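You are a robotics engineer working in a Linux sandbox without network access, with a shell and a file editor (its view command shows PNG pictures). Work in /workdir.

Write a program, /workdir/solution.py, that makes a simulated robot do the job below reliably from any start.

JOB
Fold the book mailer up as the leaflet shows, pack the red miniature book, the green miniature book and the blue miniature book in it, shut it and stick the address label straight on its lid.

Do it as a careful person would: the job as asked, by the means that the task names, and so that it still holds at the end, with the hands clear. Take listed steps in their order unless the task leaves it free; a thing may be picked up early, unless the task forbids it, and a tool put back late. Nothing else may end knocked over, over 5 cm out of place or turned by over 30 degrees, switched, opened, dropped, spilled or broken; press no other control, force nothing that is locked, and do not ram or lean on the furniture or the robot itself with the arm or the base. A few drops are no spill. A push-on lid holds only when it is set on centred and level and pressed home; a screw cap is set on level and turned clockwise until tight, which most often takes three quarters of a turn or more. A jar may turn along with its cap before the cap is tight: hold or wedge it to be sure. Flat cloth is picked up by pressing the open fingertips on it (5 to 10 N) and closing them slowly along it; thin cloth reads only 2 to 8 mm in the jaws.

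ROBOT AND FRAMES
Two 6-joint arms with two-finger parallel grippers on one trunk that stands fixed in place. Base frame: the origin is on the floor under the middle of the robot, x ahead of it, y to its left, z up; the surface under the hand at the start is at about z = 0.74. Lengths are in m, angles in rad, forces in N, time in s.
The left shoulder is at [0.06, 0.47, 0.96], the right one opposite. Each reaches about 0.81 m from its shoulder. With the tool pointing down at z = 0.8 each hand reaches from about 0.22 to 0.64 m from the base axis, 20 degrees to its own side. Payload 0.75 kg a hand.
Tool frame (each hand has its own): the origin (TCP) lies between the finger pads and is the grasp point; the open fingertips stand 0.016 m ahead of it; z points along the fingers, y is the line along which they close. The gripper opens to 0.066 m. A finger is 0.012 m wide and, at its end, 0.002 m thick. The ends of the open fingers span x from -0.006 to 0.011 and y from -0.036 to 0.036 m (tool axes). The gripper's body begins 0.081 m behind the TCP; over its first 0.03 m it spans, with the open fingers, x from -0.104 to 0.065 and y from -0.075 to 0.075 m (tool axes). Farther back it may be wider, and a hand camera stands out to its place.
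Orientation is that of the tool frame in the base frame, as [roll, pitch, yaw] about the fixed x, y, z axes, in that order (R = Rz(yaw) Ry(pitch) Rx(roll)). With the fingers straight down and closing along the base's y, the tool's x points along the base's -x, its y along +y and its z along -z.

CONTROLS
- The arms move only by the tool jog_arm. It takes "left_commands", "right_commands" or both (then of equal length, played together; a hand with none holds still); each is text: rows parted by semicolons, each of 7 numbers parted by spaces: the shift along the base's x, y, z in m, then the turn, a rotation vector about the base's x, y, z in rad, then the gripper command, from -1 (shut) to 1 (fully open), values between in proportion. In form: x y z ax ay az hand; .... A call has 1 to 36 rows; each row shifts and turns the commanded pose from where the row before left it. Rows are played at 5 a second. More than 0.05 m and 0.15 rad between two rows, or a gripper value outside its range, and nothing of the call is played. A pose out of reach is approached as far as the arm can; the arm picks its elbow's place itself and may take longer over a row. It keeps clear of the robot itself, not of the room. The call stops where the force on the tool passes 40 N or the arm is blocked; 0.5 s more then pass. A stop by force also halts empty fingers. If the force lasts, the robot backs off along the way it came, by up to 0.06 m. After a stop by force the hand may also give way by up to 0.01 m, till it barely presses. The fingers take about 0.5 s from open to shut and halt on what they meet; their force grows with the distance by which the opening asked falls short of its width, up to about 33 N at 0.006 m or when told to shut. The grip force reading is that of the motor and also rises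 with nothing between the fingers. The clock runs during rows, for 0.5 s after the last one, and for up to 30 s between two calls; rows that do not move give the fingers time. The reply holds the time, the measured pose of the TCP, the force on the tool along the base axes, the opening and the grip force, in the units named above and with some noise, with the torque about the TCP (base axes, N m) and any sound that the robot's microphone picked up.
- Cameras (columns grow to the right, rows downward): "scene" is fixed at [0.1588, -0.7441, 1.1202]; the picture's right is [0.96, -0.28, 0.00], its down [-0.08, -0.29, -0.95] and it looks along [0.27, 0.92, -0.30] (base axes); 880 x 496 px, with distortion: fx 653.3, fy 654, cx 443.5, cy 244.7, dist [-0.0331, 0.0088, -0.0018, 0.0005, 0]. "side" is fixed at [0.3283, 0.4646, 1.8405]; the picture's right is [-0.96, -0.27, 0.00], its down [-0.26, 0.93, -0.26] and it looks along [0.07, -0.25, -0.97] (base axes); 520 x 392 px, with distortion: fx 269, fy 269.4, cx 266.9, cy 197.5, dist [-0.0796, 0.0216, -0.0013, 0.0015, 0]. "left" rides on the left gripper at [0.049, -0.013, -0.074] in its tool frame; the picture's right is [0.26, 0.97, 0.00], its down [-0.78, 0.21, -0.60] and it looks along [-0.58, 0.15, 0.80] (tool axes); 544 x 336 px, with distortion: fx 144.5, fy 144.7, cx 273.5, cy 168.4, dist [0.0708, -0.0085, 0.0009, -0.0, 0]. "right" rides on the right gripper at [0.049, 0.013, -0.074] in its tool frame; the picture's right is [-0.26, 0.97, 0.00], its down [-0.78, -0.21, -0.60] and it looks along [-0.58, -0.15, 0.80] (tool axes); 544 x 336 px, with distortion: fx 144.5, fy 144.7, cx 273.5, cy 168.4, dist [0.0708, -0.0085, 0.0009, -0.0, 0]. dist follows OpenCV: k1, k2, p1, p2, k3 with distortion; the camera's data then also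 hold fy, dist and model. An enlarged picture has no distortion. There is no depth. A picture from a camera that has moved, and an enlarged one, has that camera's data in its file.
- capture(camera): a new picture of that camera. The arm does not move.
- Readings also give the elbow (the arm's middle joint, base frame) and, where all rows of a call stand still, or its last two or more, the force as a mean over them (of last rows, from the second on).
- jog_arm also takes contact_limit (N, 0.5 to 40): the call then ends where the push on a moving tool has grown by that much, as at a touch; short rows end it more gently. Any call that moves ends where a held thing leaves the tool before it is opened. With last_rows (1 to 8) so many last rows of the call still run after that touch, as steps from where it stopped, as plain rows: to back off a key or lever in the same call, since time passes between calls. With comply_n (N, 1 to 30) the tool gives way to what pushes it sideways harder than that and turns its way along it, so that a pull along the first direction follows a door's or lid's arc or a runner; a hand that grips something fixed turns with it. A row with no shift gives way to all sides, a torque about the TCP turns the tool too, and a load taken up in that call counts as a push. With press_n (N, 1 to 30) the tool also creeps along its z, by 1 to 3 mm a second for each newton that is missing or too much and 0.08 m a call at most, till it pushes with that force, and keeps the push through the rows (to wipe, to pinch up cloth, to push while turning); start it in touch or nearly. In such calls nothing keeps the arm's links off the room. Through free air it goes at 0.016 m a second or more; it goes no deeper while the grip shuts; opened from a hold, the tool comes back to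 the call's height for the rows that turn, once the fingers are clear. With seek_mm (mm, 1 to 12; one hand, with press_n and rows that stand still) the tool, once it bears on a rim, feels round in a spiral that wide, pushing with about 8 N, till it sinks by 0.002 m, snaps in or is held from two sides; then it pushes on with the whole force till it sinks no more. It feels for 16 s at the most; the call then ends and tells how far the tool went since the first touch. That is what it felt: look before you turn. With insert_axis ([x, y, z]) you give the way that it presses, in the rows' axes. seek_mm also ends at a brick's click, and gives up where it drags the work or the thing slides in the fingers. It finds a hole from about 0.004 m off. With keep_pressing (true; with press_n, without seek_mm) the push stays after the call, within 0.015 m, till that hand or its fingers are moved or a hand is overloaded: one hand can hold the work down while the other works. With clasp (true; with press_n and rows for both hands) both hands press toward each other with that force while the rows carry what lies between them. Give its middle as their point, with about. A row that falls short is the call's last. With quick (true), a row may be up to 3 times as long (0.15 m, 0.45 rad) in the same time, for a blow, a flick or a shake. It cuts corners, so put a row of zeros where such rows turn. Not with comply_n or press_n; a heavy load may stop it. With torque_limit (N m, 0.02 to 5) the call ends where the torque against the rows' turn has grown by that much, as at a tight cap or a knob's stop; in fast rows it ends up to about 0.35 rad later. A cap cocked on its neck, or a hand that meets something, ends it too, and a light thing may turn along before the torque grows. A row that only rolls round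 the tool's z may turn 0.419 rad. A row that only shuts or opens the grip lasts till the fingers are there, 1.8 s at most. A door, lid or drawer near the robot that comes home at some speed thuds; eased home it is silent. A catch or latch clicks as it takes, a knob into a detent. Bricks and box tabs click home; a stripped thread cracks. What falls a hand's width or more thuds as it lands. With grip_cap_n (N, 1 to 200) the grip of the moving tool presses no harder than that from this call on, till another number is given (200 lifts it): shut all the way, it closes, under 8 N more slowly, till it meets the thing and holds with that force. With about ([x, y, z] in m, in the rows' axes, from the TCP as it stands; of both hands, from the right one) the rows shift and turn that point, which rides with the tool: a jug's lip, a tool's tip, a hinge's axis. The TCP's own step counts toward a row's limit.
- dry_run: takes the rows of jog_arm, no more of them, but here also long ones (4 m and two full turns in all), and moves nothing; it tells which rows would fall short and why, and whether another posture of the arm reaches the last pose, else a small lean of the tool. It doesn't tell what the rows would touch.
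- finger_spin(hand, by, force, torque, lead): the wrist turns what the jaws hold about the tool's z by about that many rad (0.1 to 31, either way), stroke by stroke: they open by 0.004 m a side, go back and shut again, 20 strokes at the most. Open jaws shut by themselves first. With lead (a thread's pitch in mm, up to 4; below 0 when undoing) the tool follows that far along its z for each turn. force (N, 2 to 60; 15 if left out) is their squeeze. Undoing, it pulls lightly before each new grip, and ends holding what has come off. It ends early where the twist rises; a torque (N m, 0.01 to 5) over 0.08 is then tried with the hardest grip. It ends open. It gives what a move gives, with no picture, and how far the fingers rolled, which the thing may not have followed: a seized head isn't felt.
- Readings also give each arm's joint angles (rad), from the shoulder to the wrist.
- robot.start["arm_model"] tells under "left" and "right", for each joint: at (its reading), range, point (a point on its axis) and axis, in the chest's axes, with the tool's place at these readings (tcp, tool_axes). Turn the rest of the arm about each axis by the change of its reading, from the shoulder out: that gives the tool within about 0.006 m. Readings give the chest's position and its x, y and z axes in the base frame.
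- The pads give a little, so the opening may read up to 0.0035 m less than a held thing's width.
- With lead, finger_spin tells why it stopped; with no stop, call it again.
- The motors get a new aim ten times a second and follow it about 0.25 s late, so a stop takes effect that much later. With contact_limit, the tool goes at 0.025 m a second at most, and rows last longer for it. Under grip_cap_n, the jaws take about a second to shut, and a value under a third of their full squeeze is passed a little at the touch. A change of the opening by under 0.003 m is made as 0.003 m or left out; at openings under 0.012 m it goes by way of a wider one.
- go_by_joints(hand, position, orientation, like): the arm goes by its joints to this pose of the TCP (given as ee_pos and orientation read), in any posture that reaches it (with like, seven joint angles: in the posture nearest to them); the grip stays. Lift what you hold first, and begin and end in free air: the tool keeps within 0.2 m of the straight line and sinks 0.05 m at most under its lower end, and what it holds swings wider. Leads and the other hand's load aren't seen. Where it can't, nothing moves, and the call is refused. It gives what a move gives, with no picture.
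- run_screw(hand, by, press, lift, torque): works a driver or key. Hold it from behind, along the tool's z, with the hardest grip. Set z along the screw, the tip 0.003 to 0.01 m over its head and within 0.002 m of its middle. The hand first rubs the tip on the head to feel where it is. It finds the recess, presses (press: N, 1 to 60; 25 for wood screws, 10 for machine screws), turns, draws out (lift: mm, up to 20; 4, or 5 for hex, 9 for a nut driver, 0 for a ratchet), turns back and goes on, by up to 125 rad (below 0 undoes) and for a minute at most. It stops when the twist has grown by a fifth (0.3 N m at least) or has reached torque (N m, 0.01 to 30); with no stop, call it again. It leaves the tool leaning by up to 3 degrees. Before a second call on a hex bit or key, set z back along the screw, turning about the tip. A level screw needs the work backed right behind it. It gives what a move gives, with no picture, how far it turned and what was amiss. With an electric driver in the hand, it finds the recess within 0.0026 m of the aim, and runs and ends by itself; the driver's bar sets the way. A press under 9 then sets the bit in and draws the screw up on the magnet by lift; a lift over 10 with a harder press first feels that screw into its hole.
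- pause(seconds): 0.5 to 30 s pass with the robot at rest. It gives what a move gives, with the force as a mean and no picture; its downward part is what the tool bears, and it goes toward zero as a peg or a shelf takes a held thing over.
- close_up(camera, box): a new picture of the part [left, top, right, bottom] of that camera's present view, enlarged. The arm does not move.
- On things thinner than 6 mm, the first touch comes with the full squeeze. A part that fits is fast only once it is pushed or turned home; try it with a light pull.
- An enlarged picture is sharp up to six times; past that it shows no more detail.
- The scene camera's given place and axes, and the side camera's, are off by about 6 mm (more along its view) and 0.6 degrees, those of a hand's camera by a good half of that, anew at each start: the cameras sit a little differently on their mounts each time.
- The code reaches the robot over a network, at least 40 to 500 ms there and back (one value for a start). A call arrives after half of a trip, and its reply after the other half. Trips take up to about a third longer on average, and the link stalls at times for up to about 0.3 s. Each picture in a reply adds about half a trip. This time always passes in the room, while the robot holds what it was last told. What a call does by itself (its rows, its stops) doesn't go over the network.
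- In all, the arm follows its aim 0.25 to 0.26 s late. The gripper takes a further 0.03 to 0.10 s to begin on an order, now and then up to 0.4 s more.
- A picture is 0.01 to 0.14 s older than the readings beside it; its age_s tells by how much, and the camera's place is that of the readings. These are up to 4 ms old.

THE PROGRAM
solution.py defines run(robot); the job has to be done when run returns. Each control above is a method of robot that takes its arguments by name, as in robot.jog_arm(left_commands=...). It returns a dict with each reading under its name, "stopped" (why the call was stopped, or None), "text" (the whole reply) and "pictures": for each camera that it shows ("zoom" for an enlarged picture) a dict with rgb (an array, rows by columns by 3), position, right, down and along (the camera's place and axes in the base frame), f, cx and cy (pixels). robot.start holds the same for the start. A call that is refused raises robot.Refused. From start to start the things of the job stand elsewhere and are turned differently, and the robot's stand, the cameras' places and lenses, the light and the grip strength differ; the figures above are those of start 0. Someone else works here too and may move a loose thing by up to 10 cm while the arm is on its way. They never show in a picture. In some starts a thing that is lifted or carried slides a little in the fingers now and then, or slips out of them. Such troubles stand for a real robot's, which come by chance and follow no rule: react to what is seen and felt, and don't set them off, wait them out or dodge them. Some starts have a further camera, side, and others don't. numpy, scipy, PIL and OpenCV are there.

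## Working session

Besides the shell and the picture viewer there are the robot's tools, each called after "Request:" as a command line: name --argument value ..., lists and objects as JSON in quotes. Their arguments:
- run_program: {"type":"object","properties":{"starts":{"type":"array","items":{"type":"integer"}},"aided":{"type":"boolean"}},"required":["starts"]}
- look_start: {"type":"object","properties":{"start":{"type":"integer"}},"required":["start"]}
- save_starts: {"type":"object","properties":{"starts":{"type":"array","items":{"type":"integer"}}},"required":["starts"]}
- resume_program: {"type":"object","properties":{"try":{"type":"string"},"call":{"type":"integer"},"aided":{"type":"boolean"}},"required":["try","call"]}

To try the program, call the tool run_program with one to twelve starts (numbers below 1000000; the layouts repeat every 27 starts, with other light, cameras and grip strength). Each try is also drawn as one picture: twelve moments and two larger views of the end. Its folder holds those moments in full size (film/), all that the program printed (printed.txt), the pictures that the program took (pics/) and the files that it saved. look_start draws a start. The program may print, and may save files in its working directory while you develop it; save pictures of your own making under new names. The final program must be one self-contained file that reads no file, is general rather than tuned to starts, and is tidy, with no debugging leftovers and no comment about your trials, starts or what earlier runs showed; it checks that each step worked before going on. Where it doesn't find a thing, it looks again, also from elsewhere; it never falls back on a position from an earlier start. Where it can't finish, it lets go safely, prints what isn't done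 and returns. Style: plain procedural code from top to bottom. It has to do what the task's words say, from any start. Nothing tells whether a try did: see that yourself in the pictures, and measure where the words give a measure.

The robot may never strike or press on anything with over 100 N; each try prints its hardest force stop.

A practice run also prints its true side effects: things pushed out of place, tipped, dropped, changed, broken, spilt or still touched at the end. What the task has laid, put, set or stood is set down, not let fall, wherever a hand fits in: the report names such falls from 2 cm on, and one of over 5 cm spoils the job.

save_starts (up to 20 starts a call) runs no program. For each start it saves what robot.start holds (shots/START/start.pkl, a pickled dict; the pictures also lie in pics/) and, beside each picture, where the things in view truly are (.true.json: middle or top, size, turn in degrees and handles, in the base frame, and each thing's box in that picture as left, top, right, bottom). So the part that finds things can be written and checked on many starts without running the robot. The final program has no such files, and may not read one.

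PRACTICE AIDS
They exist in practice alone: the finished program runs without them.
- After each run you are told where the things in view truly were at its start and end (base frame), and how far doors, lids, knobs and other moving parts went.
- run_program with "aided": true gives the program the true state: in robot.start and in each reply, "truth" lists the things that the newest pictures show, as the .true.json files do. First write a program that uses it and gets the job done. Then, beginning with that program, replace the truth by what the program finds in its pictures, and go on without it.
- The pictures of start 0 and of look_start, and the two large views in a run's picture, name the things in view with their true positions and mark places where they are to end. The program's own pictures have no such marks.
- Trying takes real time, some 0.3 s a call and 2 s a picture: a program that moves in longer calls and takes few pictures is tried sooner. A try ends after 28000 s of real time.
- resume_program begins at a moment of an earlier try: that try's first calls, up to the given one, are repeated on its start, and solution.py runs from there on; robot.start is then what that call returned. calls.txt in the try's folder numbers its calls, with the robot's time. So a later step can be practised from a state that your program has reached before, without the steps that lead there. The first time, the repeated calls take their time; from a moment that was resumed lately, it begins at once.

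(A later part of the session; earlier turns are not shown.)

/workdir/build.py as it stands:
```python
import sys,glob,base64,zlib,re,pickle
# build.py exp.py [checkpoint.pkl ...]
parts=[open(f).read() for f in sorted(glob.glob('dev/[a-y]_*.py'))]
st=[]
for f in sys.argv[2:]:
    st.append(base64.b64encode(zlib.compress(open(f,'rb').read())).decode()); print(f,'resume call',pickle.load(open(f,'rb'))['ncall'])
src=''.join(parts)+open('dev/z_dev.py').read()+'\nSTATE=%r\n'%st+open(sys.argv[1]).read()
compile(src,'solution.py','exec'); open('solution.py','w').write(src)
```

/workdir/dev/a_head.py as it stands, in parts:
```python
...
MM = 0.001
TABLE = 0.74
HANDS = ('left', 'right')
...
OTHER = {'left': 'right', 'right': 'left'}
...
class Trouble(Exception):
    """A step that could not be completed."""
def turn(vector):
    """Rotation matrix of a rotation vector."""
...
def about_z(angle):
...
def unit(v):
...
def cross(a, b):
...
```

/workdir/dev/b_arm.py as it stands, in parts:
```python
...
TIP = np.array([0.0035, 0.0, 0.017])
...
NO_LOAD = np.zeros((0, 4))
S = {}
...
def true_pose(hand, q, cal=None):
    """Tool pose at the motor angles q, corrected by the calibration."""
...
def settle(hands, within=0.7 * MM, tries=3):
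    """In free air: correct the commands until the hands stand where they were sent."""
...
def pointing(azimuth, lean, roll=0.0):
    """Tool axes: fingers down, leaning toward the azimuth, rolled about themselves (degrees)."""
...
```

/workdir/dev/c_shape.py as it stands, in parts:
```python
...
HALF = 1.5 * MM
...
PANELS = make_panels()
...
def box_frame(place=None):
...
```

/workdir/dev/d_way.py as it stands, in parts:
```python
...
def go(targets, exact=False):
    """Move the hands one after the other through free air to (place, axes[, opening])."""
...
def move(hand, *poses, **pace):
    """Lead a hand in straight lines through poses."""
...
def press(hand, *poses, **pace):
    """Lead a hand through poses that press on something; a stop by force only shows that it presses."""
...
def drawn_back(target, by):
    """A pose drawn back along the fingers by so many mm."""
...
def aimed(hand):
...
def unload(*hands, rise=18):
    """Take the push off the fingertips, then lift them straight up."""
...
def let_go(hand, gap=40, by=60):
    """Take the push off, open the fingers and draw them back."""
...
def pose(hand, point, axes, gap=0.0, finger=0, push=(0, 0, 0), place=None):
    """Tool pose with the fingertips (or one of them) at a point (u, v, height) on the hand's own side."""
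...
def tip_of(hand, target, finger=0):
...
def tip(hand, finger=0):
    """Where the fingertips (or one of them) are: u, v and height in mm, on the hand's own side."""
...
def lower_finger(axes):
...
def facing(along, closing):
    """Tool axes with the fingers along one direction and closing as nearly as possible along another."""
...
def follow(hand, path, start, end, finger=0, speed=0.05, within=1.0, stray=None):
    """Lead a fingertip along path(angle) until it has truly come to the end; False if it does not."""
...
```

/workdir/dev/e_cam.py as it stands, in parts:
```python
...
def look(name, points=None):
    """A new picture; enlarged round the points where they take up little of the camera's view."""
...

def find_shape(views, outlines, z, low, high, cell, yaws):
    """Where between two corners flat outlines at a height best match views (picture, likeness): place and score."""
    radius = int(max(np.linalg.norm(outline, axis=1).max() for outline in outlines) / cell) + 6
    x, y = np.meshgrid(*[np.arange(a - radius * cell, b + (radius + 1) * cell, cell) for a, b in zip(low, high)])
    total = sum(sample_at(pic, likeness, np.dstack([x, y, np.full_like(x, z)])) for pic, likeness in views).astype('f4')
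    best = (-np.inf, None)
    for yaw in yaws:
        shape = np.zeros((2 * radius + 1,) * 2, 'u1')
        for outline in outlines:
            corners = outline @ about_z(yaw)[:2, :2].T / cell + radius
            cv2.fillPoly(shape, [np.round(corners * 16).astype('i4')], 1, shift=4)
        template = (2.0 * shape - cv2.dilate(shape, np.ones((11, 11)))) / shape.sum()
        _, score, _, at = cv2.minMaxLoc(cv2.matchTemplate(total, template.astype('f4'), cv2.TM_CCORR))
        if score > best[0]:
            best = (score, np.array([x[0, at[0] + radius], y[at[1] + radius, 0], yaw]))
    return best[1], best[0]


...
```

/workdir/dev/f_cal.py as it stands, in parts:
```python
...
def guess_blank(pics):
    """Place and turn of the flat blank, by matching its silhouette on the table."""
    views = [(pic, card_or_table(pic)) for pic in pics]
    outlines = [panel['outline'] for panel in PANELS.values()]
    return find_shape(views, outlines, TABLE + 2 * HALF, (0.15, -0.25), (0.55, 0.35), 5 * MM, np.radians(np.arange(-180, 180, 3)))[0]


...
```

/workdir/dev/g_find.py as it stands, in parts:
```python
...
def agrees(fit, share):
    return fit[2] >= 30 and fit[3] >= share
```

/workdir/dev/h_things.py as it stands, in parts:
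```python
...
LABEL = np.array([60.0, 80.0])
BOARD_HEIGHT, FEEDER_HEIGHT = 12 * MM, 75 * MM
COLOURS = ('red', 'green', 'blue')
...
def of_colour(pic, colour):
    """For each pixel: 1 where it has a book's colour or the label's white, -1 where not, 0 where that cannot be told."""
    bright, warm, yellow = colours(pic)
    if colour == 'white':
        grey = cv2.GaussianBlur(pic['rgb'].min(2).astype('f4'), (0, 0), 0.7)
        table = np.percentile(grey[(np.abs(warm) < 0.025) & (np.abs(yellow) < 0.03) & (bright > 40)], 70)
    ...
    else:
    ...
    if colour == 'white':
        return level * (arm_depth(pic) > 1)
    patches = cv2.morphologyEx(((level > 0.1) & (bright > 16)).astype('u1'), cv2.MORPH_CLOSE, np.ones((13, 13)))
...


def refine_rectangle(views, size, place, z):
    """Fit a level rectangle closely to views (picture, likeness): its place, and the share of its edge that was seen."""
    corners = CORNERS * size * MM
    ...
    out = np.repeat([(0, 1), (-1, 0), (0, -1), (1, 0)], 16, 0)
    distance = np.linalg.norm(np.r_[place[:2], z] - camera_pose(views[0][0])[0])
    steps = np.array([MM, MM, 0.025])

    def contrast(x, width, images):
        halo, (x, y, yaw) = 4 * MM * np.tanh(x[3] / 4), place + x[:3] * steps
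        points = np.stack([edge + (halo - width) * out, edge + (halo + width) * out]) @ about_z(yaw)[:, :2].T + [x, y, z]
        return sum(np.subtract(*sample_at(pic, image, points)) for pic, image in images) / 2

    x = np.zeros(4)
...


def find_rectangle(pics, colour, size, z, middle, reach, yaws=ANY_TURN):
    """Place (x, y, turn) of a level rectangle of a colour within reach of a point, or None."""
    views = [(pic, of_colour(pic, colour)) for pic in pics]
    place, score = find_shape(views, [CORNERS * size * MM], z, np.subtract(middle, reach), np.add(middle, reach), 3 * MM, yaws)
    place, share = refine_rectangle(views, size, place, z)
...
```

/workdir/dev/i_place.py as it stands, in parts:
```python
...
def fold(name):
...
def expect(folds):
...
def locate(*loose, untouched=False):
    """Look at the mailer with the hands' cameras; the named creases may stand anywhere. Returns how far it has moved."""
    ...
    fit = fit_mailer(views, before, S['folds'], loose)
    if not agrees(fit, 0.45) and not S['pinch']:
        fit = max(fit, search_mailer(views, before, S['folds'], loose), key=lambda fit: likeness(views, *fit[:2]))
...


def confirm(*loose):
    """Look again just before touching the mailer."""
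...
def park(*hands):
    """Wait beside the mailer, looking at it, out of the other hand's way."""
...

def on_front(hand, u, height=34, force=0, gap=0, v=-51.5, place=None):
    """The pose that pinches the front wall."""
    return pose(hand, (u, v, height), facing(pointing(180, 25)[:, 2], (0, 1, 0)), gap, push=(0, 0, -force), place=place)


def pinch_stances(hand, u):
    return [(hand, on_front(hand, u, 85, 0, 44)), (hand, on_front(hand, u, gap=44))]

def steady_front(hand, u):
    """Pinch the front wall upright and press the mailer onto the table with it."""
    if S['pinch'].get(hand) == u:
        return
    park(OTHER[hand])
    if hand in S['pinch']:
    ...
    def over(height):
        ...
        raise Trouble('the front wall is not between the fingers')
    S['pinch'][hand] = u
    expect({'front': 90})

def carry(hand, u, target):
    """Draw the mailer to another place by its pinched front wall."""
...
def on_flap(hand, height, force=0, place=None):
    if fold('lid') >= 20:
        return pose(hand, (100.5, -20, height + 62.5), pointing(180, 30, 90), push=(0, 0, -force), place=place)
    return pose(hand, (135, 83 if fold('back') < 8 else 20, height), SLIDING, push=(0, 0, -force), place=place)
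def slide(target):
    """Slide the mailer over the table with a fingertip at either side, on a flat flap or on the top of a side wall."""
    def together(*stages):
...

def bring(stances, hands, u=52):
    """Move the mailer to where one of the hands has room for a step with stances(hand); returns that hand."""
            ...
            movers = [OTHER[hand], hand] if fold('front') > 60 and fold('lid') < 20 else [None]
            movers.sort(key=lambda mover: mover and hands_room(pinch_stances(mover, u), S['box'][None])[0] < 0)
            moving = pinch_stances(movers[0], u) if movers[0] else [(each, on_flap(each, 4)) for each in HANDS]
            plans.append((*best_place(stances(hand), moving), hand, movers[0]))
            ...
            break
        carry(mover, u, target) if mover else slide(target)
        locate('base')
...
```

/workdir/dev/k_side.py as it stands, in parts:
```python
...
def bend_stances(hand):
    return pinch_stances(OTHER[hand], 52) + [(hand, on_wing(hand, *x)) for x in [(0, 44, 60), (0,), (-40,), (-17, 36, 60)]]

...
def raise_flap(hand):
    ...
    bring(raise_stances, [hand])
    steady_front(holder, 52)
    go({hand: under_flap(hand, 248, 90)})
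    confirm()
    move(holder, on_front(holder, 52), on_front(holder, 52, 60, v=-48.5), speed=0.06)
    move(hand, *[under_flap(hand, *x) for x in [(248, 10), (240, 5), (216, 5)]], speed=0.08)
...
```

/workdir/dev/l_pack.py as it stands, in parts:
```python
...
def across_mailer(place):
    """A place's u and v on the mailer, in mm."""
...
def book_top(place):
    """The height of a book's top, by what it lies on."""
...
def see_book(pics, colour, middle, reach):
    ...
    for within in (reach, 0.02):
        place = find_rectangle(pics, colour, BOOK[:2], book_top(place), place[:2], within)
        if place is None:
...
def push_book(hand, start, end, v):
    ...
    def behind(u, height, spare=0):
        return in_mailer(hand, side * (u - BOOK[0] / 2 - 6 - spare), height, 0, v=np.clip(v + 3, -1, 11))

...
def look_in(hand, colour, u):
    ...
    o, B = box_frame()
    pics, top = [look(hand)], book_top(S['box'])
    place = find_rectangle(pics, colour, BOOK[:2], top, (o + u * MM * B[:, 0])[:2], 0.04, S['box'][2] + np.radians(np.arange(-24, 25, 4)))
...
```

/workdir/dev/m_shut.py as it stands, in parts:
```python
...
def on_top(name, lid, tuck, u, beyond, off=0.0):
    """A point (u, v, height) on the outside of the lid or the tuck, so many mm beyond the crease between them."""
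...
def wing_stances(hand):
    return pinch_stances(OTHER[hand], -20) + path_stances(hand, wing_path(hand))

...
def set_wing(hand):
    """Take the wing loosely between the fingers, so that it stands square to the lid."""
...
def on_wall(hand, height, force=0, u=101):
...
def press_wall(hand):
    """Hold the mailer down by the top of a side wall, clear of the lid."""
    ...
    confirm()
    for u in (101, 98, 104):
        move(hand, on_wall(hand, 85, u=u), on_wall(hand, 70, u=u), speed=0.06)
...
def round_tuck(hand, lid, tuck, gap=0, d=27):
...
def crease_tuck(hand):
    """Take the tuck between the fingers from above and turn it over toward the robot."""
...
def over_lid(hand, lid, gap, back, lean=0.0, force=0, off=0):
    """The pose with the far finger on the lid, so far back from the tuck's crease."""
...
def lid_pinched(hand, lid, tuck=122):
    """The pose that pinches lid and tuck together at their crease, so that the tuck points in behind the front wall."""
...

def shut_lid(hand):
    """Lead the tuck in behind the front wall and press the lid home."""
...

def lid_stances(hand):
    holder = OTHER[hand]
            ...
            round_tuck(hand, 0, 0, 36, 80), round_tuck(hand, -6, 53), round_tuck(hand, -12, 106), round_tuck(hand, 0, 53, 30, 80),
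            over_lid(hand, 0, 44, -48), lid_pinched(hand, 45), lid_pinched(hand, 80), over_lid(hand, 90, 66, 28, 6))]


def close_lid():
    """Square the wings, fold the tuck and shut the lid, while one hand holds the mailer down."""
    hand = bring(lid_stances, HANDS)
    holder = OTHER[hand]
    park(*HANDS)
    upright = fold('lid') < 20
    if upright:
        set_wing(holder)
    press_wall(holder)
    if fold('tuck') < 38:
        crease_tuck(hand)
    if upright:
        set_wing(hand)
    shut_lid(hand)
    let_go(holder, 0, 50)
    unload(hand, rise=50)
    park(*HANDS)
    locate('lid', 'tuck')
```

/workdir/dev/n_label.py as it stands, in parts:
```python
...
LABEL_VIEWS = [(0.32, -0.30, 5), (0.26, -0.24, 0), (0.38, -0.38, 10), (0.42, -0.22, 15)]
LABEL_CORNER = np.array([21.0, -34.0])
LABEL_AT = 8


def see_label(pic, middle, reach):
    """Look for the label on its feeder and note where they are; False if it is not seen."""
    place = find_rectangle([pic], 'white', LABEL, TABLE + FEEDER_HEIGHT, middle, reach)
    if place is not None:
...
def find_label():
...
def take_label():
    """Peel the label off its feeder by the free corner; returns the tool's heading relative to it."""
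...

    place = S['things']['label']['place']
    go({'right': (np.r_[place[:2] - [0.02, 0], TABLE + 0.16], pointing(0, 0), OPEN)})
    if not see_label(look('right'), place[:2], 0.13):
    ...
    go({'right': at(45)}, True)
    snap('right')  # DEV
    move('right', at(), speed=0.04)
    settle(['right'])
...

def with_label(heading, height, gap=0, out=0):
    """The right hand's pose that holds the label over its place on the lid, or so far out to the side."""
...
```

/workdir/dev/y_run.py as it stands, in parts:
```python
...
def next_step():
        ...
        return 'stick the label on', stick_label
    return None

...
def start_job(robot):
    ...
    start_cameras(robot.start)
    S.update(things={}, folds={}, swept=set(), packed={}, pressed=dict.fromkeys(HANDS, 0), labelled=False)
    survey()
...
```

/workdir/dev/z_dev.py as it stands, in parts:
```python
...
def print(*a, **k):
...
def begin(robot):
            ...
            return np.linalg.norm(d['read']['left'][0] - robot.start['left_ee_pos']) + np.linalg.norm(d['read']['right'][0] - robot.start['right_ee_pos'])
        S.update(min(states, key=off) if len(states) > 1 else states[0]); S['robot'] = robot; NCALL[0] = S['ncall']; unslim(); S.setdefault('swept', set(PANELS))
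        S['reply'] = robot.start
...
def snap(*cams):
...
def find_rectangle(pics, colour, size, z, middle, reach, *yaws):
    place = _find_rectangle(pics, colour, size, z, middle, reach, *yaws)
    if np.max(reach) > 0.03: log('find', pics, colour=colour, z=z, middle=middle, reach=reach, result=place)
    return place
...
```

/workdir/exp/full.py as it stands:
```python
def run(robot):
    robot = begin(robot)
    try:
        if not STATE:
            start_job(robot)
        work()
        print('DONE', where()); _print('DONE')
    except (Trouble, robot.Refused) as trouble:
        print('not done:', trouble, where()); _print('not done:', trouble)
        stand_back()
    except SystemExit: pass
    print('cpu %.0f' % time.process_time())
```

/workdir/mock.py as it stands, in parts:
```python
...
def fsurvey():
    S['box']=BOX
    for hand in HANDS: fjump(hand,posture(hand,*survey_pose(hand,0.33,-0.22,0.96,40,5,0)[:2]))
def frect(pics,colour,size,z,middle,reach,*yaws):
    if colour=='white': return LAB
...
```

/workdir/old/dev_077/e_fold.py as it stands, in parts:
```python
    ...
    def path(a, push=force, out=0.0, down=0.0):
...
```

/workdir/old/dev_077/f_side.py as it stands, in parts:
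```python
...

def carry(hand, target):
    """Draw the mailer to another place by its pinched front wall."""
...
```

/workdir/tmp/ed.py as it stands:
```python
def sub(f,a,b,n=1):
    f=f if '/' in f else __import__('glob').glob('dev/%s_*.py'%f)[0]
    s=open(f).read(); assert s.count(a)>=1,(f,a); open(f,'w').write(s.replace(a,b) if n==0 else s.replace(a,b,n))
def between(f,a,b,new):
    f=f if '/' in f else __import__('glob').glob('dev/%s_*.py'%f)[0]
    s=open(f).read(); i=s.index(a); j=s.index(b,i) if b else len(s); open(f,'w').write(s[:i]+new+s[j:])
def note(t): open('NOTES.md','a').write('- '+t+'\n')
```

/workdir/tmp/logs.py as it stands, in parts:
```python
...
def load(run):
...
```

```bash
cd /workdir && python3 - <<'E'
exec(open('tmp/ed.py').read())
# pinch place chosen by the state
sub('i','''def on_front(hand, u, height=34, force=0, gap=0, v=-51.5, place=None):
    """The pose that pinches the front wall."""
    return pose(hand, (u, v, height),''','''def pinch_place(hand):
    """Where along the front wall a hand takes it: near its own corner, unless a wing stands there or soon will."""
    return -20 if len(S['packed']) == len(COLOURS) or fold(hand + ' wing') > 45 else 52


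def on_front(hand, height=34, force=0, gap=0, v=-51.5, place=None):
    """The pose that pinches the front wall."""
    return pose(hand, (S['pinch'].get(hand, pinch_place(hand)), v, height),''')
s=open('dev/i_place.py').read()
s=s.replace('on_front(hand, u, ','on_front(hand, ').replace('def pinch_stances(hand, u)','def pinch_stances(hand)').replace('def steady_front(hand, u)','def steady_front(hand)')
s=s.replace("if S['pinch'].get(hand) == u:","if S['pinch'].get(hand) == pinch_place(hand):").replace("S['pinch'][hand] = u","S['pinch'][hand] = pinch_place(hand)")
s=s.replace('def carry(hand, u, target)','def carry(hand, target)').replace('steady_front(hand, u)','steady_front(hand)').replace('def bring(stances, hands, u=52)','def bring(stances, hands)')
s=s.replace('pinch_stances(mover, u)','pinch_stances(mover)').replace('pinch_stances(movers[0], u)','pinch_stances(movers[0])').replace('carry(mover, u, target)','carry(mover, target)')
s=s.replace("return pose(hand, (100.5, -20, height + 62.5),","return pose(hand, (80 if fold('lid') > 68 else 98.5, -20, height + 62.5),")
s=s.replace('on a flat flap or on the top of a side wall','on a flat flap, on the top of a side wall or on the lid')
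open('dev/i_place.py','w').write(s)
s=open('dev/k_side.py').read()
s=s.replace('(OTHER[hand], 52)','(OTHER[hand])').replace('(holder, 52)','(holder)').replace('(holder, 52, ','(holder, ')
open('dev/k_side.py','w').write(s)
s=open('dev/m_shut.py').read()
s=s.replace('(OTHER[hand], -20)','(OTHER[hand])').replace('[hand], -20)','[hand])').replace('u=101)','u=98.5)').replace('(101, 98, 104)','(98.5, 96, 101)')
open('dev/m_shut.py','w').write(s)
sub('g','fit[2] >= 30 and','fit[2] >= 15 and')
sub('i',"if not agrees(fit, 0.45) and not S['pinch']:","if not (agrees(fit, 0.45) and fit[2] >= 30 or S['pinch']):")
sub('l','np.clip(v + 3, -1, 11)','np.clip(v + 5 - side, -1, 12)')

# the lid
between('m','def shut_lid(hand):','def lid_stances','''def over_tuck(hand, lid, tuck):
    """The pose with the near finger on the tuck and the far one well behind the lid."""
    point = on_top('tuck', lid, tuck, 20, 32)
    return pose(hand, point, facing(pointing(180, 14)[:, 2], (0, -1, 0)), on_top('lid', lid, 0, 20, -25)[1] + 13 - point[1], 1)


def press_lid(hand):
    """Press the lid's front edge down; returns how high the fingertip then is."""
    move(hand, over_lid(hand, 78, 66, 30, 6, 2), over_lid(hand, 90, 66, 28, 6, 3), speed=0.04)
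    press(hand, *[over_lid(hand, 90, 66, 28, 6, 14)] * 2)
    print('   lid pressed', tip(hand, -1))  # DEV
    S['pressed']['lid'] += 1
    expect({'lid': 90, 'tuck': 90})


def shut_lid(hand):
    """Fold the tuck down, lead it in behind the front wall and press the lid home."""
    go({hand: drawn_back(over_tuck(hand, fold('lid'), 20), 15)}, True)
    confirm('lid')
    lid = fold('lid')
    move(hand, drawn_back(over_tuck(hand, lid, 20), 15), *[over_tuck(hand, lid, tuck) for tuck in range(20, 120, 16)], speed=0.04)
    move(hand, *[lid_pinched(hand, lid + 10)] * 3, speed=0.03)
    print('   corner', tip(hand) - tip_of(hand, aimed(hand)))  # DEV
    if tip(hand)[2] > tip_of(hand, aimed(hand))[2] + 9:
        raise Trouble('the fingers do not get round the tuck')
    if lid < 30:
        follow(hand, lambda angle: lid_pinched(hand, angle), lid + 10, 45, -1, within=4)
    follow(hand, lambda angle: lid_pinched(hand, angle), max(45, lid + 10), 75, -1, within=2)
    press(hand, *[over_lid(hand, *x) for x in [(75, 37, 33, 19, 2), (76, 44, 33, 12, 2), (76, 44, 33, 12, 2), (77, 54, 32, 8, 2)]], spin=0.25)
    press_lid(hand)


''')
sub('m','''    """Press the lid's front edge down; returns how high the fingertip then is."""''','''    """Press the lid's front edge down."""''')
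sub('m','over_lid(hand, 0, 44, -48), lid_pinched','drawn_back(over_tuck(hand, 0, 20), 15), lid_pinched')
between('m','def close_lid():',None,'''def close_lid():
    """Square the wings, fold the tuck and shut the lid, while one hand holds the mailer down."""
    hand = bring(lid_stances, HANDS)
    holder = OTHER[hand]
    park(*HANDS)
    set_wing(holder)
    press_wall(holder)
    if fold('tuck') < 38:
        crease_tuck(hand)
    set_wing(hand)
    S['pressed']['lid'] = 0
    shut_lid(hand)
    let_go(holder, 0, 50)
    unload(hand, rise=50)
    park(*HANDS)
    locate('lid', 'tuck')


def reopen_stances(hand):
    return [(OTHER[hand], on_wall(OTHER[hand], height)) for height in (66, 95)] + [
        (hand, round_tuck(hand, *x)) for x in [(fold('lid'), fold('tuck'), 36, 80), (fold('lid'), fold('tuck')), (-12, 106), (0, 53, 30, 80)]]


def reopen_lid():
    """Draw a half-shut lid up again by its tuck."""
    hand = bring(reopen_stances, HANDS)
    park(*HANDS)
    press_wall(OTHER[hand])
    crease_tuck(hand)
    let_go(OTHER[hand], 0, 50)
    park(*HANDS)
    locate('lid', 'left wing', 'right wing')


def home_stances(hand):
    return [(hand, over_lid(hand, lid, 66, 30, 6)) for lid in (55, 90)]


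def press_home():
    """Press a nearly shut lid once more."""
    hand = bring(home_stances, HANDS)
    park(*HANDS)
    go({hand: over_lid(hand, 55, 66, 30, 6)})
    confirm()
    press_lid(hand)
    unload(hand, rise=50)
    park(*HANDS)
    locate('lid')
''')
between('y',"""    for hand in HANDS:
        if fold(hand + ' wing') < 70:""","    return None","""    if 20 <= fold('lid') < 68:
        return 'open the half-shut lid again', reopen_lid
    if fold('lid') < 20:
        for hand in HANDS:
            if fold(hand + ' wing') < 80:
                return 'fold the %s wing in' % hand, fold_wing, hand
        return 'shut the lid', close_lid
    if fold('lid') < (84 if S['pressed']['lid'] < 2 else 79):
        return 'press the lid home', press_home
    if not S['labelled']:
        return 'stick the label on', stick_label
""")
sub('y',"dict.fromkeys(HANDS, 0)","dict(left=0, right=0, lid=0)")
sub('z',"S.setdefault('swept', set(PANELS))","S.setdefault('swept', set(PANELS)); S['pressed'].setdefault('lid', 0)")

# rectangles on any surface
sub('e','''def find_shape(views, outlines, z, low, high, cell, yaws):
    """Where between two corners flat outlines at a height best match views (picture, likeness): place and score."""''','''def level(z):
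    """A level surface: the function that gives its points for their x and y."""
    return lambda xy: np.concatenate([xy, np.full_like(xy[..., :1], z)], -1)


def find_shape(views, outlines, surface, low, high, cell, yaws):
    """Where between two corners outlines on a surface best match views (picture, likeness): place and score."""''')
sub('e','np.dstack([x, y, np.full_like(x, z)])','surface(np.dstack([x, y]))')
sub('f','outlines, TABLE + 2 * HALF, (0.15','outlines, level(TABLE + 2 * HALF), (0.15')
s=open('dev/h_things.py').read()
s=s.replace('level = ','match = ').replace('(level','(match').replace('level, ','match, ').replace('return level','return match')
s=s.replace('size, place, z):','size, place, surface):').replace('Fit a level rectangle closely','Fit a rectangle on a surface closely').replace('np.r_[place[:2], z] -','surface(place[:2]) -')
s=s.replace("points = np.stack([edge + (halo - width) * out, edge + (halo + width) * out]) @ about_z(yaw)[:, :2].T + [x, y, z]","points = surface(np.stack([edge + (halo - width) * out, edge + (halo + width) * out]) @ about_z(yaw)[:2, :2].T + [x, y])")
s=s.replace('size, z, middle','size, surface, middle').replace('of a level rectangle of a colour within','of a rectangle of a colour on a surface within').replace('MM], z, np','MM], surface, np').replace('size, place, z)','size, place, surface)')
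open('dev/h_things.py','w').write(s)
sub('l','BOOK[:2], book_top(place), place','BOOK[:2], level(book_top(place)), place')
sub('l',"pics, top = [look(hand)], book_top(S['box'])","pics, top = [look(hand)], level(book_top(S['box']))")
sub('z','colour=colour, z=z,','colour=colour, z=z(np.array(middle, float))[2],')
sub('n','LABEL, TABLE + FEEDER_HEIGHT, middle','LABEL, level(TABLE + FEEDER_HEIGHT), middle')
sub('n',"LABEL_AT = 8\n","LABEL_AT = np.array([8.0, 0.0])\nLABEL_DROOP = 3.3\nLID_TOP = TABLE + 65 * MM\n")
sub('n',"""    place = S['things']['label']['place']
    go(""","""    if 'label' not in S['things']:
        find_label()
    place = S['things']['label']['place']
    go(""")
sub('n',"    snap('right')  # DEV\n","",0)
between('n','def with_label',None,'''def with_label(grip, height, gap=0, out=0):
    """The pose that holds the label over its place, or so far aside; the grip is a heading and a point on the label."""
    axes = pointing(grip[0], 76, 90)
    return pose('right', (*LABEL_AT + grip[1] + (out - 3, 1), height), axes, gap, lower_finger(axes))


def on_label(u, v, height, force=0):
    return pose('left', (-u, v, height), pointing(150, 28, 60), push=(0, 0, -force))


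def dab(u, v, height, gap, force=0):
    return pose('left', (-u, v, height), pointing(90, 14, 180), gap, push=(0, 0, -force))


def label_stances(hand):
    return [(hand, with_label((176, LABEL_CORNER), *x)) for x in [(125,), (84,), (84, 12, 45)]] + [('left', target) for target in (
        on_label(-40, 30, 120), on_label(3, 32, 65), dab(10, 35, 90, 40), dab(10, -33, 64, 40), dab(-10, 0, 150, 66))]


def label_over_lid(surface):
    """Look down for the label on a surface over the lid: its u and v in mm and its turn in degrees, or None."""
    yaws = S['box'][2] + np.radians(np.arange(-40, 41, 4))
    place = find_rectangle([look('left')], 'white', LABEL, surface, S['box'][:2], 0.05, yaws)
    print('   label seen', None if place is None else np.r_[across_mailer(place), np.degrees(place[2] - S['box'][2])])  # DEV
    snap('left')  # DEV
    return None if place is None else (across_mailer(place), np.degrees(place[2] - S['box'][2]))


def true_grip(grip):
    """Look how the label really sits in the fingers; returns that grip."""
    p, R = true_pose('right', S['q']['right'])
    corner, ahead = p + R @ TIP, unit(R[:, 2] * [1, 1, 0])
    tilt = turn(cross(ahead, R[:, 2]))

    def hanging(xy):
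        along = (xy - corner[:2]) @ box_frame()[1][:2, 1]
        return corner + np.concatenate([xy - corner[:2], -LABEL_DROOP * along[..., None] ** 2], -1) @ tilt.T

    seen = label_over_lid(hanging)
    if seen is None:
        raise Trouble('the label is not in the hand')
    middle, skew = seen
    return grip[0] - skew, (across_mailer(corner) - middle) @ about_z(np.radians(skew))[:2, :2]


def lay_label():
    """Lay the label on the lid, and hold its far end down while the fingers let go of it."""
    grip = take_label(), LABEL_CORNER
    S['load']['right'] = np.array([[-40, 0, 35, 45]]) * MM
    go({'right': with_label(grip, 125)})
    S['load']['right'] = NO_LOAD
    go({'left': dab(-10, 0, 160, 66)})
    confirm()
    move('right', with_label(grip, 105))
    settle(['right'])
    grip = true_grip(grip)
    print('   label held', grip)  # DEV
    go({'left': on_label(-40, 30, 120)})
    move('right', with_label(grip, 105))
    settle(['right'])
    move('right', with_label(grip, 84), speed=0.02)
    move('left', on_label(3, 32, 80), on_label(3, 32, 66), speed=0.05)
    del S['held']['right']
    press('left', on_label(3, 32, 65, 8), speed=0.05)
    move('right', *[with_label(grip, 84, 12)] * 3, with_label(grip, 84, 12, 40), speed=0.02)
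    unload('left', rise=40)


def label_on_lid():
    park('right')
    go({'left': dab(10, 0, 135, 66)})
    locate(untouched=True)
    return label_over_lid(level(LID_TOP))


def stick_label():
    """Lay the label on the lid, unless it lies there already, and press it on all over."""
    bring(label_stances, ['right'])
    if 'label' in S['things'] or not label_on_lid():
        park('left')
        lay_label()
    seen = label_on_lid()
    if seen is None:
        raise Trouble('the label is not on the lid')
    middle, skew = seen
    spots = [middle + about_z(np.radians(skew))[:2, 1] * v for v in np.linspace(35, -33, 6)]
    for gap in (38, 0):
        move('left', dab(*spots[0], 85, gap), speed=0.1)
        press('left', *[dab(*spot, height, gap, force) for spot in spots
                        for height, force in [(72, 0), (64, 0), (64, 10), (64, 10), (64, 0), (72, 0)]], speed=0.06)
        unload('left')
    seen = label_on_lid()
    if seen is None:
        raise Trouble('the label has not stayed on the lid')
    if abs(seen[1]) > 6:
        print('the label is stuck on %.0f degrees askew' % abs(seen[1]))
    S['labelled'] = True
    park(*HANDS)
    locate('lid')
''')
note("added bend_wing, stroke loop, over_tuck, reopen_lid/press_home, label true_grip + checks, level() surfaces, pinch_place. NEXT mock + run 094")
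E
sed -n 10,30p dev/h_things.py; python3 build.py exp/full.py; (python3 mock.py 9 -c > tmp/m9.txt 2>&1 &  python3 mock.py 5 -c > tmp/m5.txt 2>&1; wait); cut -c1-150 tmp/m9.txt | tail -70
```

```text
CORNERS = np.array([(1, 1), (-1, 1), (-1, -1), (1, -1)]) / 2


def of_colour(pic, colour):
    """For each pixel: 1 where it has a book's colour or the label's white, -1 where not, 0 where that cannot be told."""
    bright, warm, yellow = colours(pic)
    if colour == 'white':
        grey = cv2.GaussianBlur(pic['rgb'].min(2).astype('f4'), (0, 0), 0.7)
        table = np.percentile(grey[(np.abs(warm) < 0.025) & (np.abs(yellow) < 0.03) & (bright > 40)], 70)
        match = np.minimum((grey / table - 1.4) / 0.3, (0.03 - yellow) / 0.04)
    else:
        match = {'red': warm - 0.45, 'green': np.minimum(-0.17 - warm, yellow + 0.15), 'blue': -0.25 - yellow}[colour] / 0.12
    match = cv2.morphologyEx(np.clip(match, -1, 1).astype('f4'), cv2.MORPH_CLOSE, np.ones((5, 5)))
    if colour == 'white':
        return match * (arm_depth(pic) > 1)
    patches = cv2.morphologyEx(((match > 0.1) & (bright > 16)).astype('u1'), cv2.MORPH_CLOSE, np.ones((13, 13)))
    for outline in cv2.findContours(patches, cv2.RETR_EXTERNAL, cv2.CHAIN_APPROX_SIMPLE)[0]:
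        cv2.fillConvexPoly(patches, cv2.convexHull(outline), 1)
    match = np.where(cv2.erode(patches, np.ones((3, 3))), np.maximum(match, 0.7), level)
    return np.where((arm_depth(pic) > 1) & (bright > 24), match, np.maximum(match, 0))

   squeezed 4.0
>> bend the right wing back [125, 294s] 340,60,-85 B90 F90 LW-20 RBE-40 RFE-40
   plan bend_stances right 15 None
>> fold the right back ear in [132, 325s] 340,60,-85 B90 F90 LW-20 RBE-40 RFE-40 RW-17
   plan ear_stances right 18 [390. 160. -90.]
   plan ear_stances right 18 None
>> fold the right front ear in [140, 346s] 390,160,-90 B90 F90 LW-20 RBE100 RFE-40 RW-17
   plan ear_stances right 18 None
>> raise the right wall [145, 361s] 390,160,-90 B90 F90 LW-20 RBE100 RFE100 RW-17
   plan raise_stances right 18 None
>> roll the right wall in [152, 382s] 390,160,-90 B90 F90 LW-20 RBE100 RFE100 RO50 RT26 RW-17
   plan roll_stances right 20 [370. 100. -90.]
   plan roll_stances right 20 None
   squeezed 4.0
>> pack the red book [174, 429s] 370,100,-90 B90 F90 LW-20 RW-17
   plan pack_stances left 31 None
   grip 52.0
   grip 52.0
   book red [27.7 -0.   0. ] 
   book red [59. -0.  0.] 
>> pack the green book [190, 467s] 370,100,-90 B90 F90 LW-20 RW-17
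   plan pack_stances left 31 None
   grip 52.0
   grip 52.0
   book green [-27.7   0.    0. ] 
   book green [-59.   0.   0.] 
>> pack the blue book [206, 510s] 370,100,-90 B90 F90 LW-20 RW-17
   plan pack_stances left 31 None
   grip 52.0
   grip 52.0
   book blue [0. 0. 0.] 
>> fold the left wing in [218, 539s] 370,100,-90 B90 F90 LW-20 RW-17
   plan wing_stances left 28 None
>> fold the right wing in [230, 577s] 370,100,-90 B90 F90 LW102 RW-17
   plan wing_stances right 30 None
>> shut the lid [241, 610s] 370,100,-90 B90 F90 LW102 RW102
   plan lid_stances left 18 None
   on wall [98.5 -5.  66. ]
   corner [0. 0. 0.]
   lid pressed [ 20.  -20.2  66.6]
>> stick the label on [268, 689s] 370,100,-90 B90 F90 LW90 L90 RW90 T90
   plan label_stances right 19 None
   label grip 176 -0.21
      270 take_label:2177 6 table right 1 finger-feeder
      271 take_label:2180 9 table right 0 finger-feeder
   label seen [353.  27. -14.]
   label held (np.float64(190.0), array([-302.8, -137.3]))
trying to stick the label on: the right hand cannot reach [0.2 0.4 0.8]
      283 press:503 6 table right 1 finger-feeder
      284 let_go:542 4 table right 1 finger-feeder
      285 withdraw:526 1 table right 1 finger-feeder
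>> stick the label on #2 [288, 743s] 370,100,-90 B90 F90 LW90 L90 RW90 T90
   plan label_stances right 19 None
   label seen [353.  27. -14.]
   label seen [353.  27. -14.]
trying to stick the label on: the left hand cannot reach [ 0.4 -0.3  0.8]
>> stick the label on #3 [294, 757s] 370,100,-90 B90 F90 LW90 L90 RW90 T90
   plan label_stances right 19 None
   label seen [353.  27. -14.]
   label seen [353.  27. -14.]
trying to stick the label on: the left hand cannot reach [ 0.4 -0.3  0.8]
>> stick the label on #4 [300, 770s] 370,100,-90 B90 F90 LW90 L90 RW90 T90
   plan label_stances right 19 None
   label seen [353.  27. -14.]
   label seen [353.  27. -14.]
trying to stick the label on: the left hand cannot reach [ 0.4 -0.3  0.8]
not done: could not stick the label on 370,100,-90 B90 F90 LW90 L90 RW90 T90
not done: could not stick the label on
cpu 56
time 783.9999999999987
```

```bash
cd /workdir && sed -i 's/np.maximum(match, 0.7), level)/np.maximum(match, 0.7), match)/' dev/h_things.py && grep -n "find_rectangle" -B1 -A14 mock.py | cut -c1-170 | head -50; grep -n "^      [0-9]\|bend\|tight" tmp/m9.txt tmp/m5.txt | cut -c1-140 | head -40
```

```text
44-    start=pickle.load(open('shots/%d/start.pkl'%N,'rb')); Refused=ZeroDivisionError
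45:G.update(play=fplay,jump=fjump,settle=lambda *a,**k:None,look=lambda *a,**k:None,survey=fsurvey,find_rectangle=frect,set_gauge=lambda:None,checkpoint=lambda *a:None,MO
46-if '-r' in sys.argv:
47-    _rf=G['raise_flap']
48-    def rf(h): _rf(h); G['expect']({h+' outer':70,h+' top':45,h+' inner':45} if h=='right' else {h+' outer':90,h+' top':90,h+' inner':90})
49-    G['raise_flap']=rf
50-if '-q' in sys.argv: G['print']=lambda *a,**k:None
51-try: G['run'](Rb())
52-except Exception: traceback.print_exc(limit=-4)
53-print('time',S['reply']['clock'])
54-pick=[int(a) for a in sys.argv[2:] if a.lstrip('-').isdigit()]
55-if pick:
56-    ims=[]
57-    for i in pick:
58-        S['box']=FR[i][4]; ims.append(draw(*FR[i][1:4]))
59-    cv2.imwrite('tmp/a.png',np.vstack(ims))
tmp/m9.txt:19:>> bend the right wing back [125, 294s] 340,60,-85 B90 F90 LW-20 RBE-40 RFE-40
tmp/m9.txt:20:   plan bend_stances right 15 None
tmp/m9.txt:61:      270 take_label:2177 6 table right 1 finger-feeder
tmp/m9.txt:62:      271 take_label:2180 9 table right 0 finger-feeder
tmp/m9.txt:66:      283 press:503 6 table right 1 finger-feeder
tmp/m9.txt:67:      284 let_go:542 4 table right 1 finger-feeder
tmp/m9.txt:68:      285 withdraw:526 1 table right 1 finger-feeder
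tmp/m5.txt:17:>> bend the right wing back [121, 289s] 410,50,-85 B90 F90 LW-20 RBE-40 RFE-40
tmp/m5.txt:18:   plan bend_stances right 20 [390.  40. -90.]
tmp/m5.txt:19:   plan bend_stances right 20 None
tmp/m5.txt:60:      268 take_label:2177 6 table right 1 finger-feeder
tmp/m5.txt:61:      269 take_label:2180 9 table right 0 finger-feeder
tmp/m5.txt:65:      281 press:503 6 table right 1 finger-feeder
tmp/m5.txt:66:      282 let_go:542 4 table right 1 finger-feeder
tmp/m5.txt:67:      283 withdraw:526 1 table right 1 finger-feeder
```

```bash
cd /workdir && sed -i 's/LABEL_CORNER = np.array(\[21.0, -34.0\])/LABEL_CORNER = np.array([21.0, -35.5])/' dev/n_label.py && grep -n "def frect" -A8 mock.py | cut -c1-200
```

```text
38:def frect(pics,colour,size,z,middle,reach,*yaws):
39-    if colour=='white': return LAB
40-    if S['cap']['left']==FULL_GRIP and colour not in S['things'] and 'board' in S['things'] and yaws:
41-        return np.r_[(box_frame()[0]+box_frame()[1][:,0]*SLOTS[colour]*MM*(1 if HELD.setdefault(colour,[]).append(1) or len(HELD[colour])>1 else .47))[:2],S['box'][2]]
42-    return BOOKS[COLOURS.index(colour)]
43-class Rb:
44-    start=pickle.load(open('shots/%d/start.pkl'%N,'rb')); Refused=ZeroDivisionError
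45-G.update(play=fplay,jump=fjump,settle=lambda *a,**k:None,look=lambda *a,**k:None,survey=fsurvey,find_rectangle=frect,set_gauge=lambda:None,checkpoint=lambda *a:None,MOCK=True)
46-if '-r' in sys.argv:
```

```bash
cd /workdir && sed -i "39s/.*/    if colour=='white': return np.r_[(box_frame()[0]+box_frame()[1][:,0]*.008)[:2],S['box'][2]] if yaws else LAB/" mock.py && python3 build.py exp/full.py; (python3 mock.py 21 -c > tmp/m9.txt 2>&1 &  python3 mock.py 25 -c > tmp/m5.txt 2>&1; wait); grep -h "^      [0-9]\|bend\|tight\|label\|DONE\|done\|Error\|trying" tmp/m9.txt tmp/m5.txt | cut -c1-140
```

```text
trying to raise the back wall: the right hand cannot reach [0.5 0.  0.8]
trying to raise the back wall: the right hand cannot reach [0.5 0.  0.8]
trying to raise the back wall: the right hand cannot reach [0.5 0.  0.8]
trying to raise the back wall: the right hand cannot reach [0.5 0.  0.8]
not done: could not raise the back wall 383,97,-60 
not done: could not raise the back wall
>> bend the right wing back [121, 287s] 410,10,-90 B90 F90 LW-20 RBE-40 RFE-40
   plan bend_stances right 18 None
>> stick the label on [264, 674s] 390,90,-90 B90 F90 LW90 L90 RW90 T90
   plan label_stances right 24 None
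   label grip 176 -0.21
      265 take_label:2176 20 stand right -15 body
      266 take_label:2177 6 stand right -16 body; table right 2 finger-feeder
      267 take_label:2180 9 stand right -16 body; table right 2 finger-feeder
      268 take_label:2181 2 stand right 11 plate
   label seen [ 8. -0.  0.]
   label held (np.float64(176.0), array([ 18. , -34.5]))
   label seen [ 8. -0.  0.]
   label seen [ 8. -0.  0.]
DONE 390,90,-90 B90 F90 LW90 L90 RW90 T90
DONE
```

```bash
cd /workdir && head -12 tmp/m9.txt | cut -c1-150; cat > tmp/q.py <<'E'
import json
for n in (21,25):
    T=json.load(open('shots/%d/pics/000_side.true.json'%n)) if __import__('os').path.exists('shots/%d/pics/000_side.true.json'%n) else json.load(open('shots/%d/pics/000_scene.true.json'%n))
    T=T if isinstance(T,list) else T.get('things',T)
    print(n,[(t['name'],t.get('centre') or t.get('middle'),t.get('yaw')) for t in T if 'mailer ' not in t['name']])
E
python3 tmp/q.py | cut -c1-700; sed -n 1,37p mock.py | cut -c1-220
```

```text
>> raise the back wall [3, 7s] 383,97,-60 
   plan back_stances left 18 [340.  60. -90.]
trying to raise the back wall: the right hand cannot reach [0.5 0.  0.8]
>> raise the back wall #2 [12, 25s] 383,97,-60 
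   plan back_stances left 18 [340.  60. -90.]
trying to raise the back wall: the right hand cannot reach [0.5 0.  0.8]
>> raise the back wall #3 [17, 34s] 383,97,-60 
   plan back_stances left 18 [340.  60. -90.]
trying to raise the back wall: the right hand cannot reach [0.5 0.  0.8]
>> raise the back wall #4 [22, 43s] 383,97,-60 
   plan back_stances left 18 [340.  60. -90.]
trying to raise the back wall: the right hand cannot reach [0.5 0.  0.8]
21 [('book mailer', [0.383, 0.097, 0.741], -60.0), ('miniature book', [0.587, 0.496, 0.76], 125.0), ('miniature book', [0.501, 0.431, 0.76], 128.0), ('miniature book', [0.416, 0.365, 0.76], 131.0), ('address label', [0.379, -0.344, 0.815], -55.0), ('book board', [0.501, 0.431, 0.746], 128.0)]
25 [('book mailer', [0.283, 0.057, 0.741], -111.0), ('miniature book', [0.376, 0.473, 0.76], -98.0), ('miniature book', [0.484, 0.463, 0.76], -95.0), ('miniature book', [0.591, 0.453, 0.76], -92.0), ('address label', [0.312, -0.28, 0.815], -116.0), ('book board', [0.484, 0.463, 0.746], -95.0)]
# python3 mock.py START [-v] [-q]: runs solution.py kinematically on a layout; reports reach, clearances for each play()
import sys,traceback,json,glob,time
G={'__name__':'sol'}; exec(compile(open('solution.py').read(),'solution.py','exec'),G); exec(open('geo.py').read(),G); globals().update(G)
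N=int(sys.argv[1]); V='-v' in sys.argv; C='-c' in sys.argv
def layout(n):
    T={}
    for f in glob.glob('shots/%d/pics/*.true.json'%n):
        for t in json.load(open(f))['things']:
            if 'centre' in t: T[(t['name'],tuple(t['centre']))]=t
    T=list(T.values()); pl=lambda t:np.r_[t['centre'][:2],np.radians(t['yaw'])]
    K=[t for t in T if t['name']=='miniature book']
    return pl([t for t in T if t['name']=='book mailer'][0]),pl([t for t in T if t['name']=='address label'][0]),[pl(t) for t in K]
BOX,LAB,BOOKS=layout(N); FR=[]; HELD={}
def line():
    f=[x for x in traceback.extract_stack() if x.filename=='solution.py' and x.name not in('go','<lambda>','move','settle','follow','together')]
    return '%s:%d'%(f[-1].name,f[-1].lineno)
def fplay(tracks,**o):
    n=max(len(r) for r in tracks.values()); w={}
    def low(k,v): w[k]=min(w.get(k,(9,'')),v)
    for k in range(n):
        for h,rows in tracks.items():
            q,gap,push=rows[min(k,len(rows)-1)]
            low('jump '+h,(-np.abs(q-S['aim'][h]).max(),'')); low('wrist '+h,(abs(q[4]),''))
            S['aim'][h]=q; S['q'][h]=q.copy(); S['grip'][h]=gap; S['push'][h]=push; S['command'][h]=S['read'][h]=chain(h,q)[:2]
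            S['reply'][h+'_finger_gap']=max(gap,.052 if S['cap'][h]==22 else .004)
            if C and (k%3==0 or k==n-1):
                a,b=room_clear(h,q,gap); low('stand '+h,a); low('table '+h,b)
        if C and (k%3==0 or k==n-1): low('hands',hands_clear(S['q'],S['grip']))
    lim={'jump':-0.3,'wrist':0.17,'stand':0.015,'table':0.004,'hands':0.012}
    bad=['%s %d %s'%(k,v[0]*(57.3 if k[0] in 'jw' else 1000),v[1]) for k,v in w.items() if v[0]<lim[k.split()[0]]]
    S['clicks']+=1; S['reply']['clock']+=n*0.2+0.8; NCALL[0]+=1
    if bad or V: print('     ',len(FR),line(),n,'; '.join(bad),*([h[0]+str(np.degrees(S['q'][h]).round().astype(int).tolist()) for h in tracks] if V else []))
    FR.append((line(),dict(S['q']),dict(S['grip']),dict(S.get('folds',{})),S['box'].copy()))
def fjump(h,q): S['aim'][h]=q; S['q'][h]=q.copy(); S['command'][h]=S['read'][h]=chain(h,q)[:2]
def fsurvey():
    S['box']=BOX
    for hand in HANDS: fjump(hand,posture(hand,*survey_pose(hand,0.33,-0.22,0.96,40,5,0)[:2]))
```

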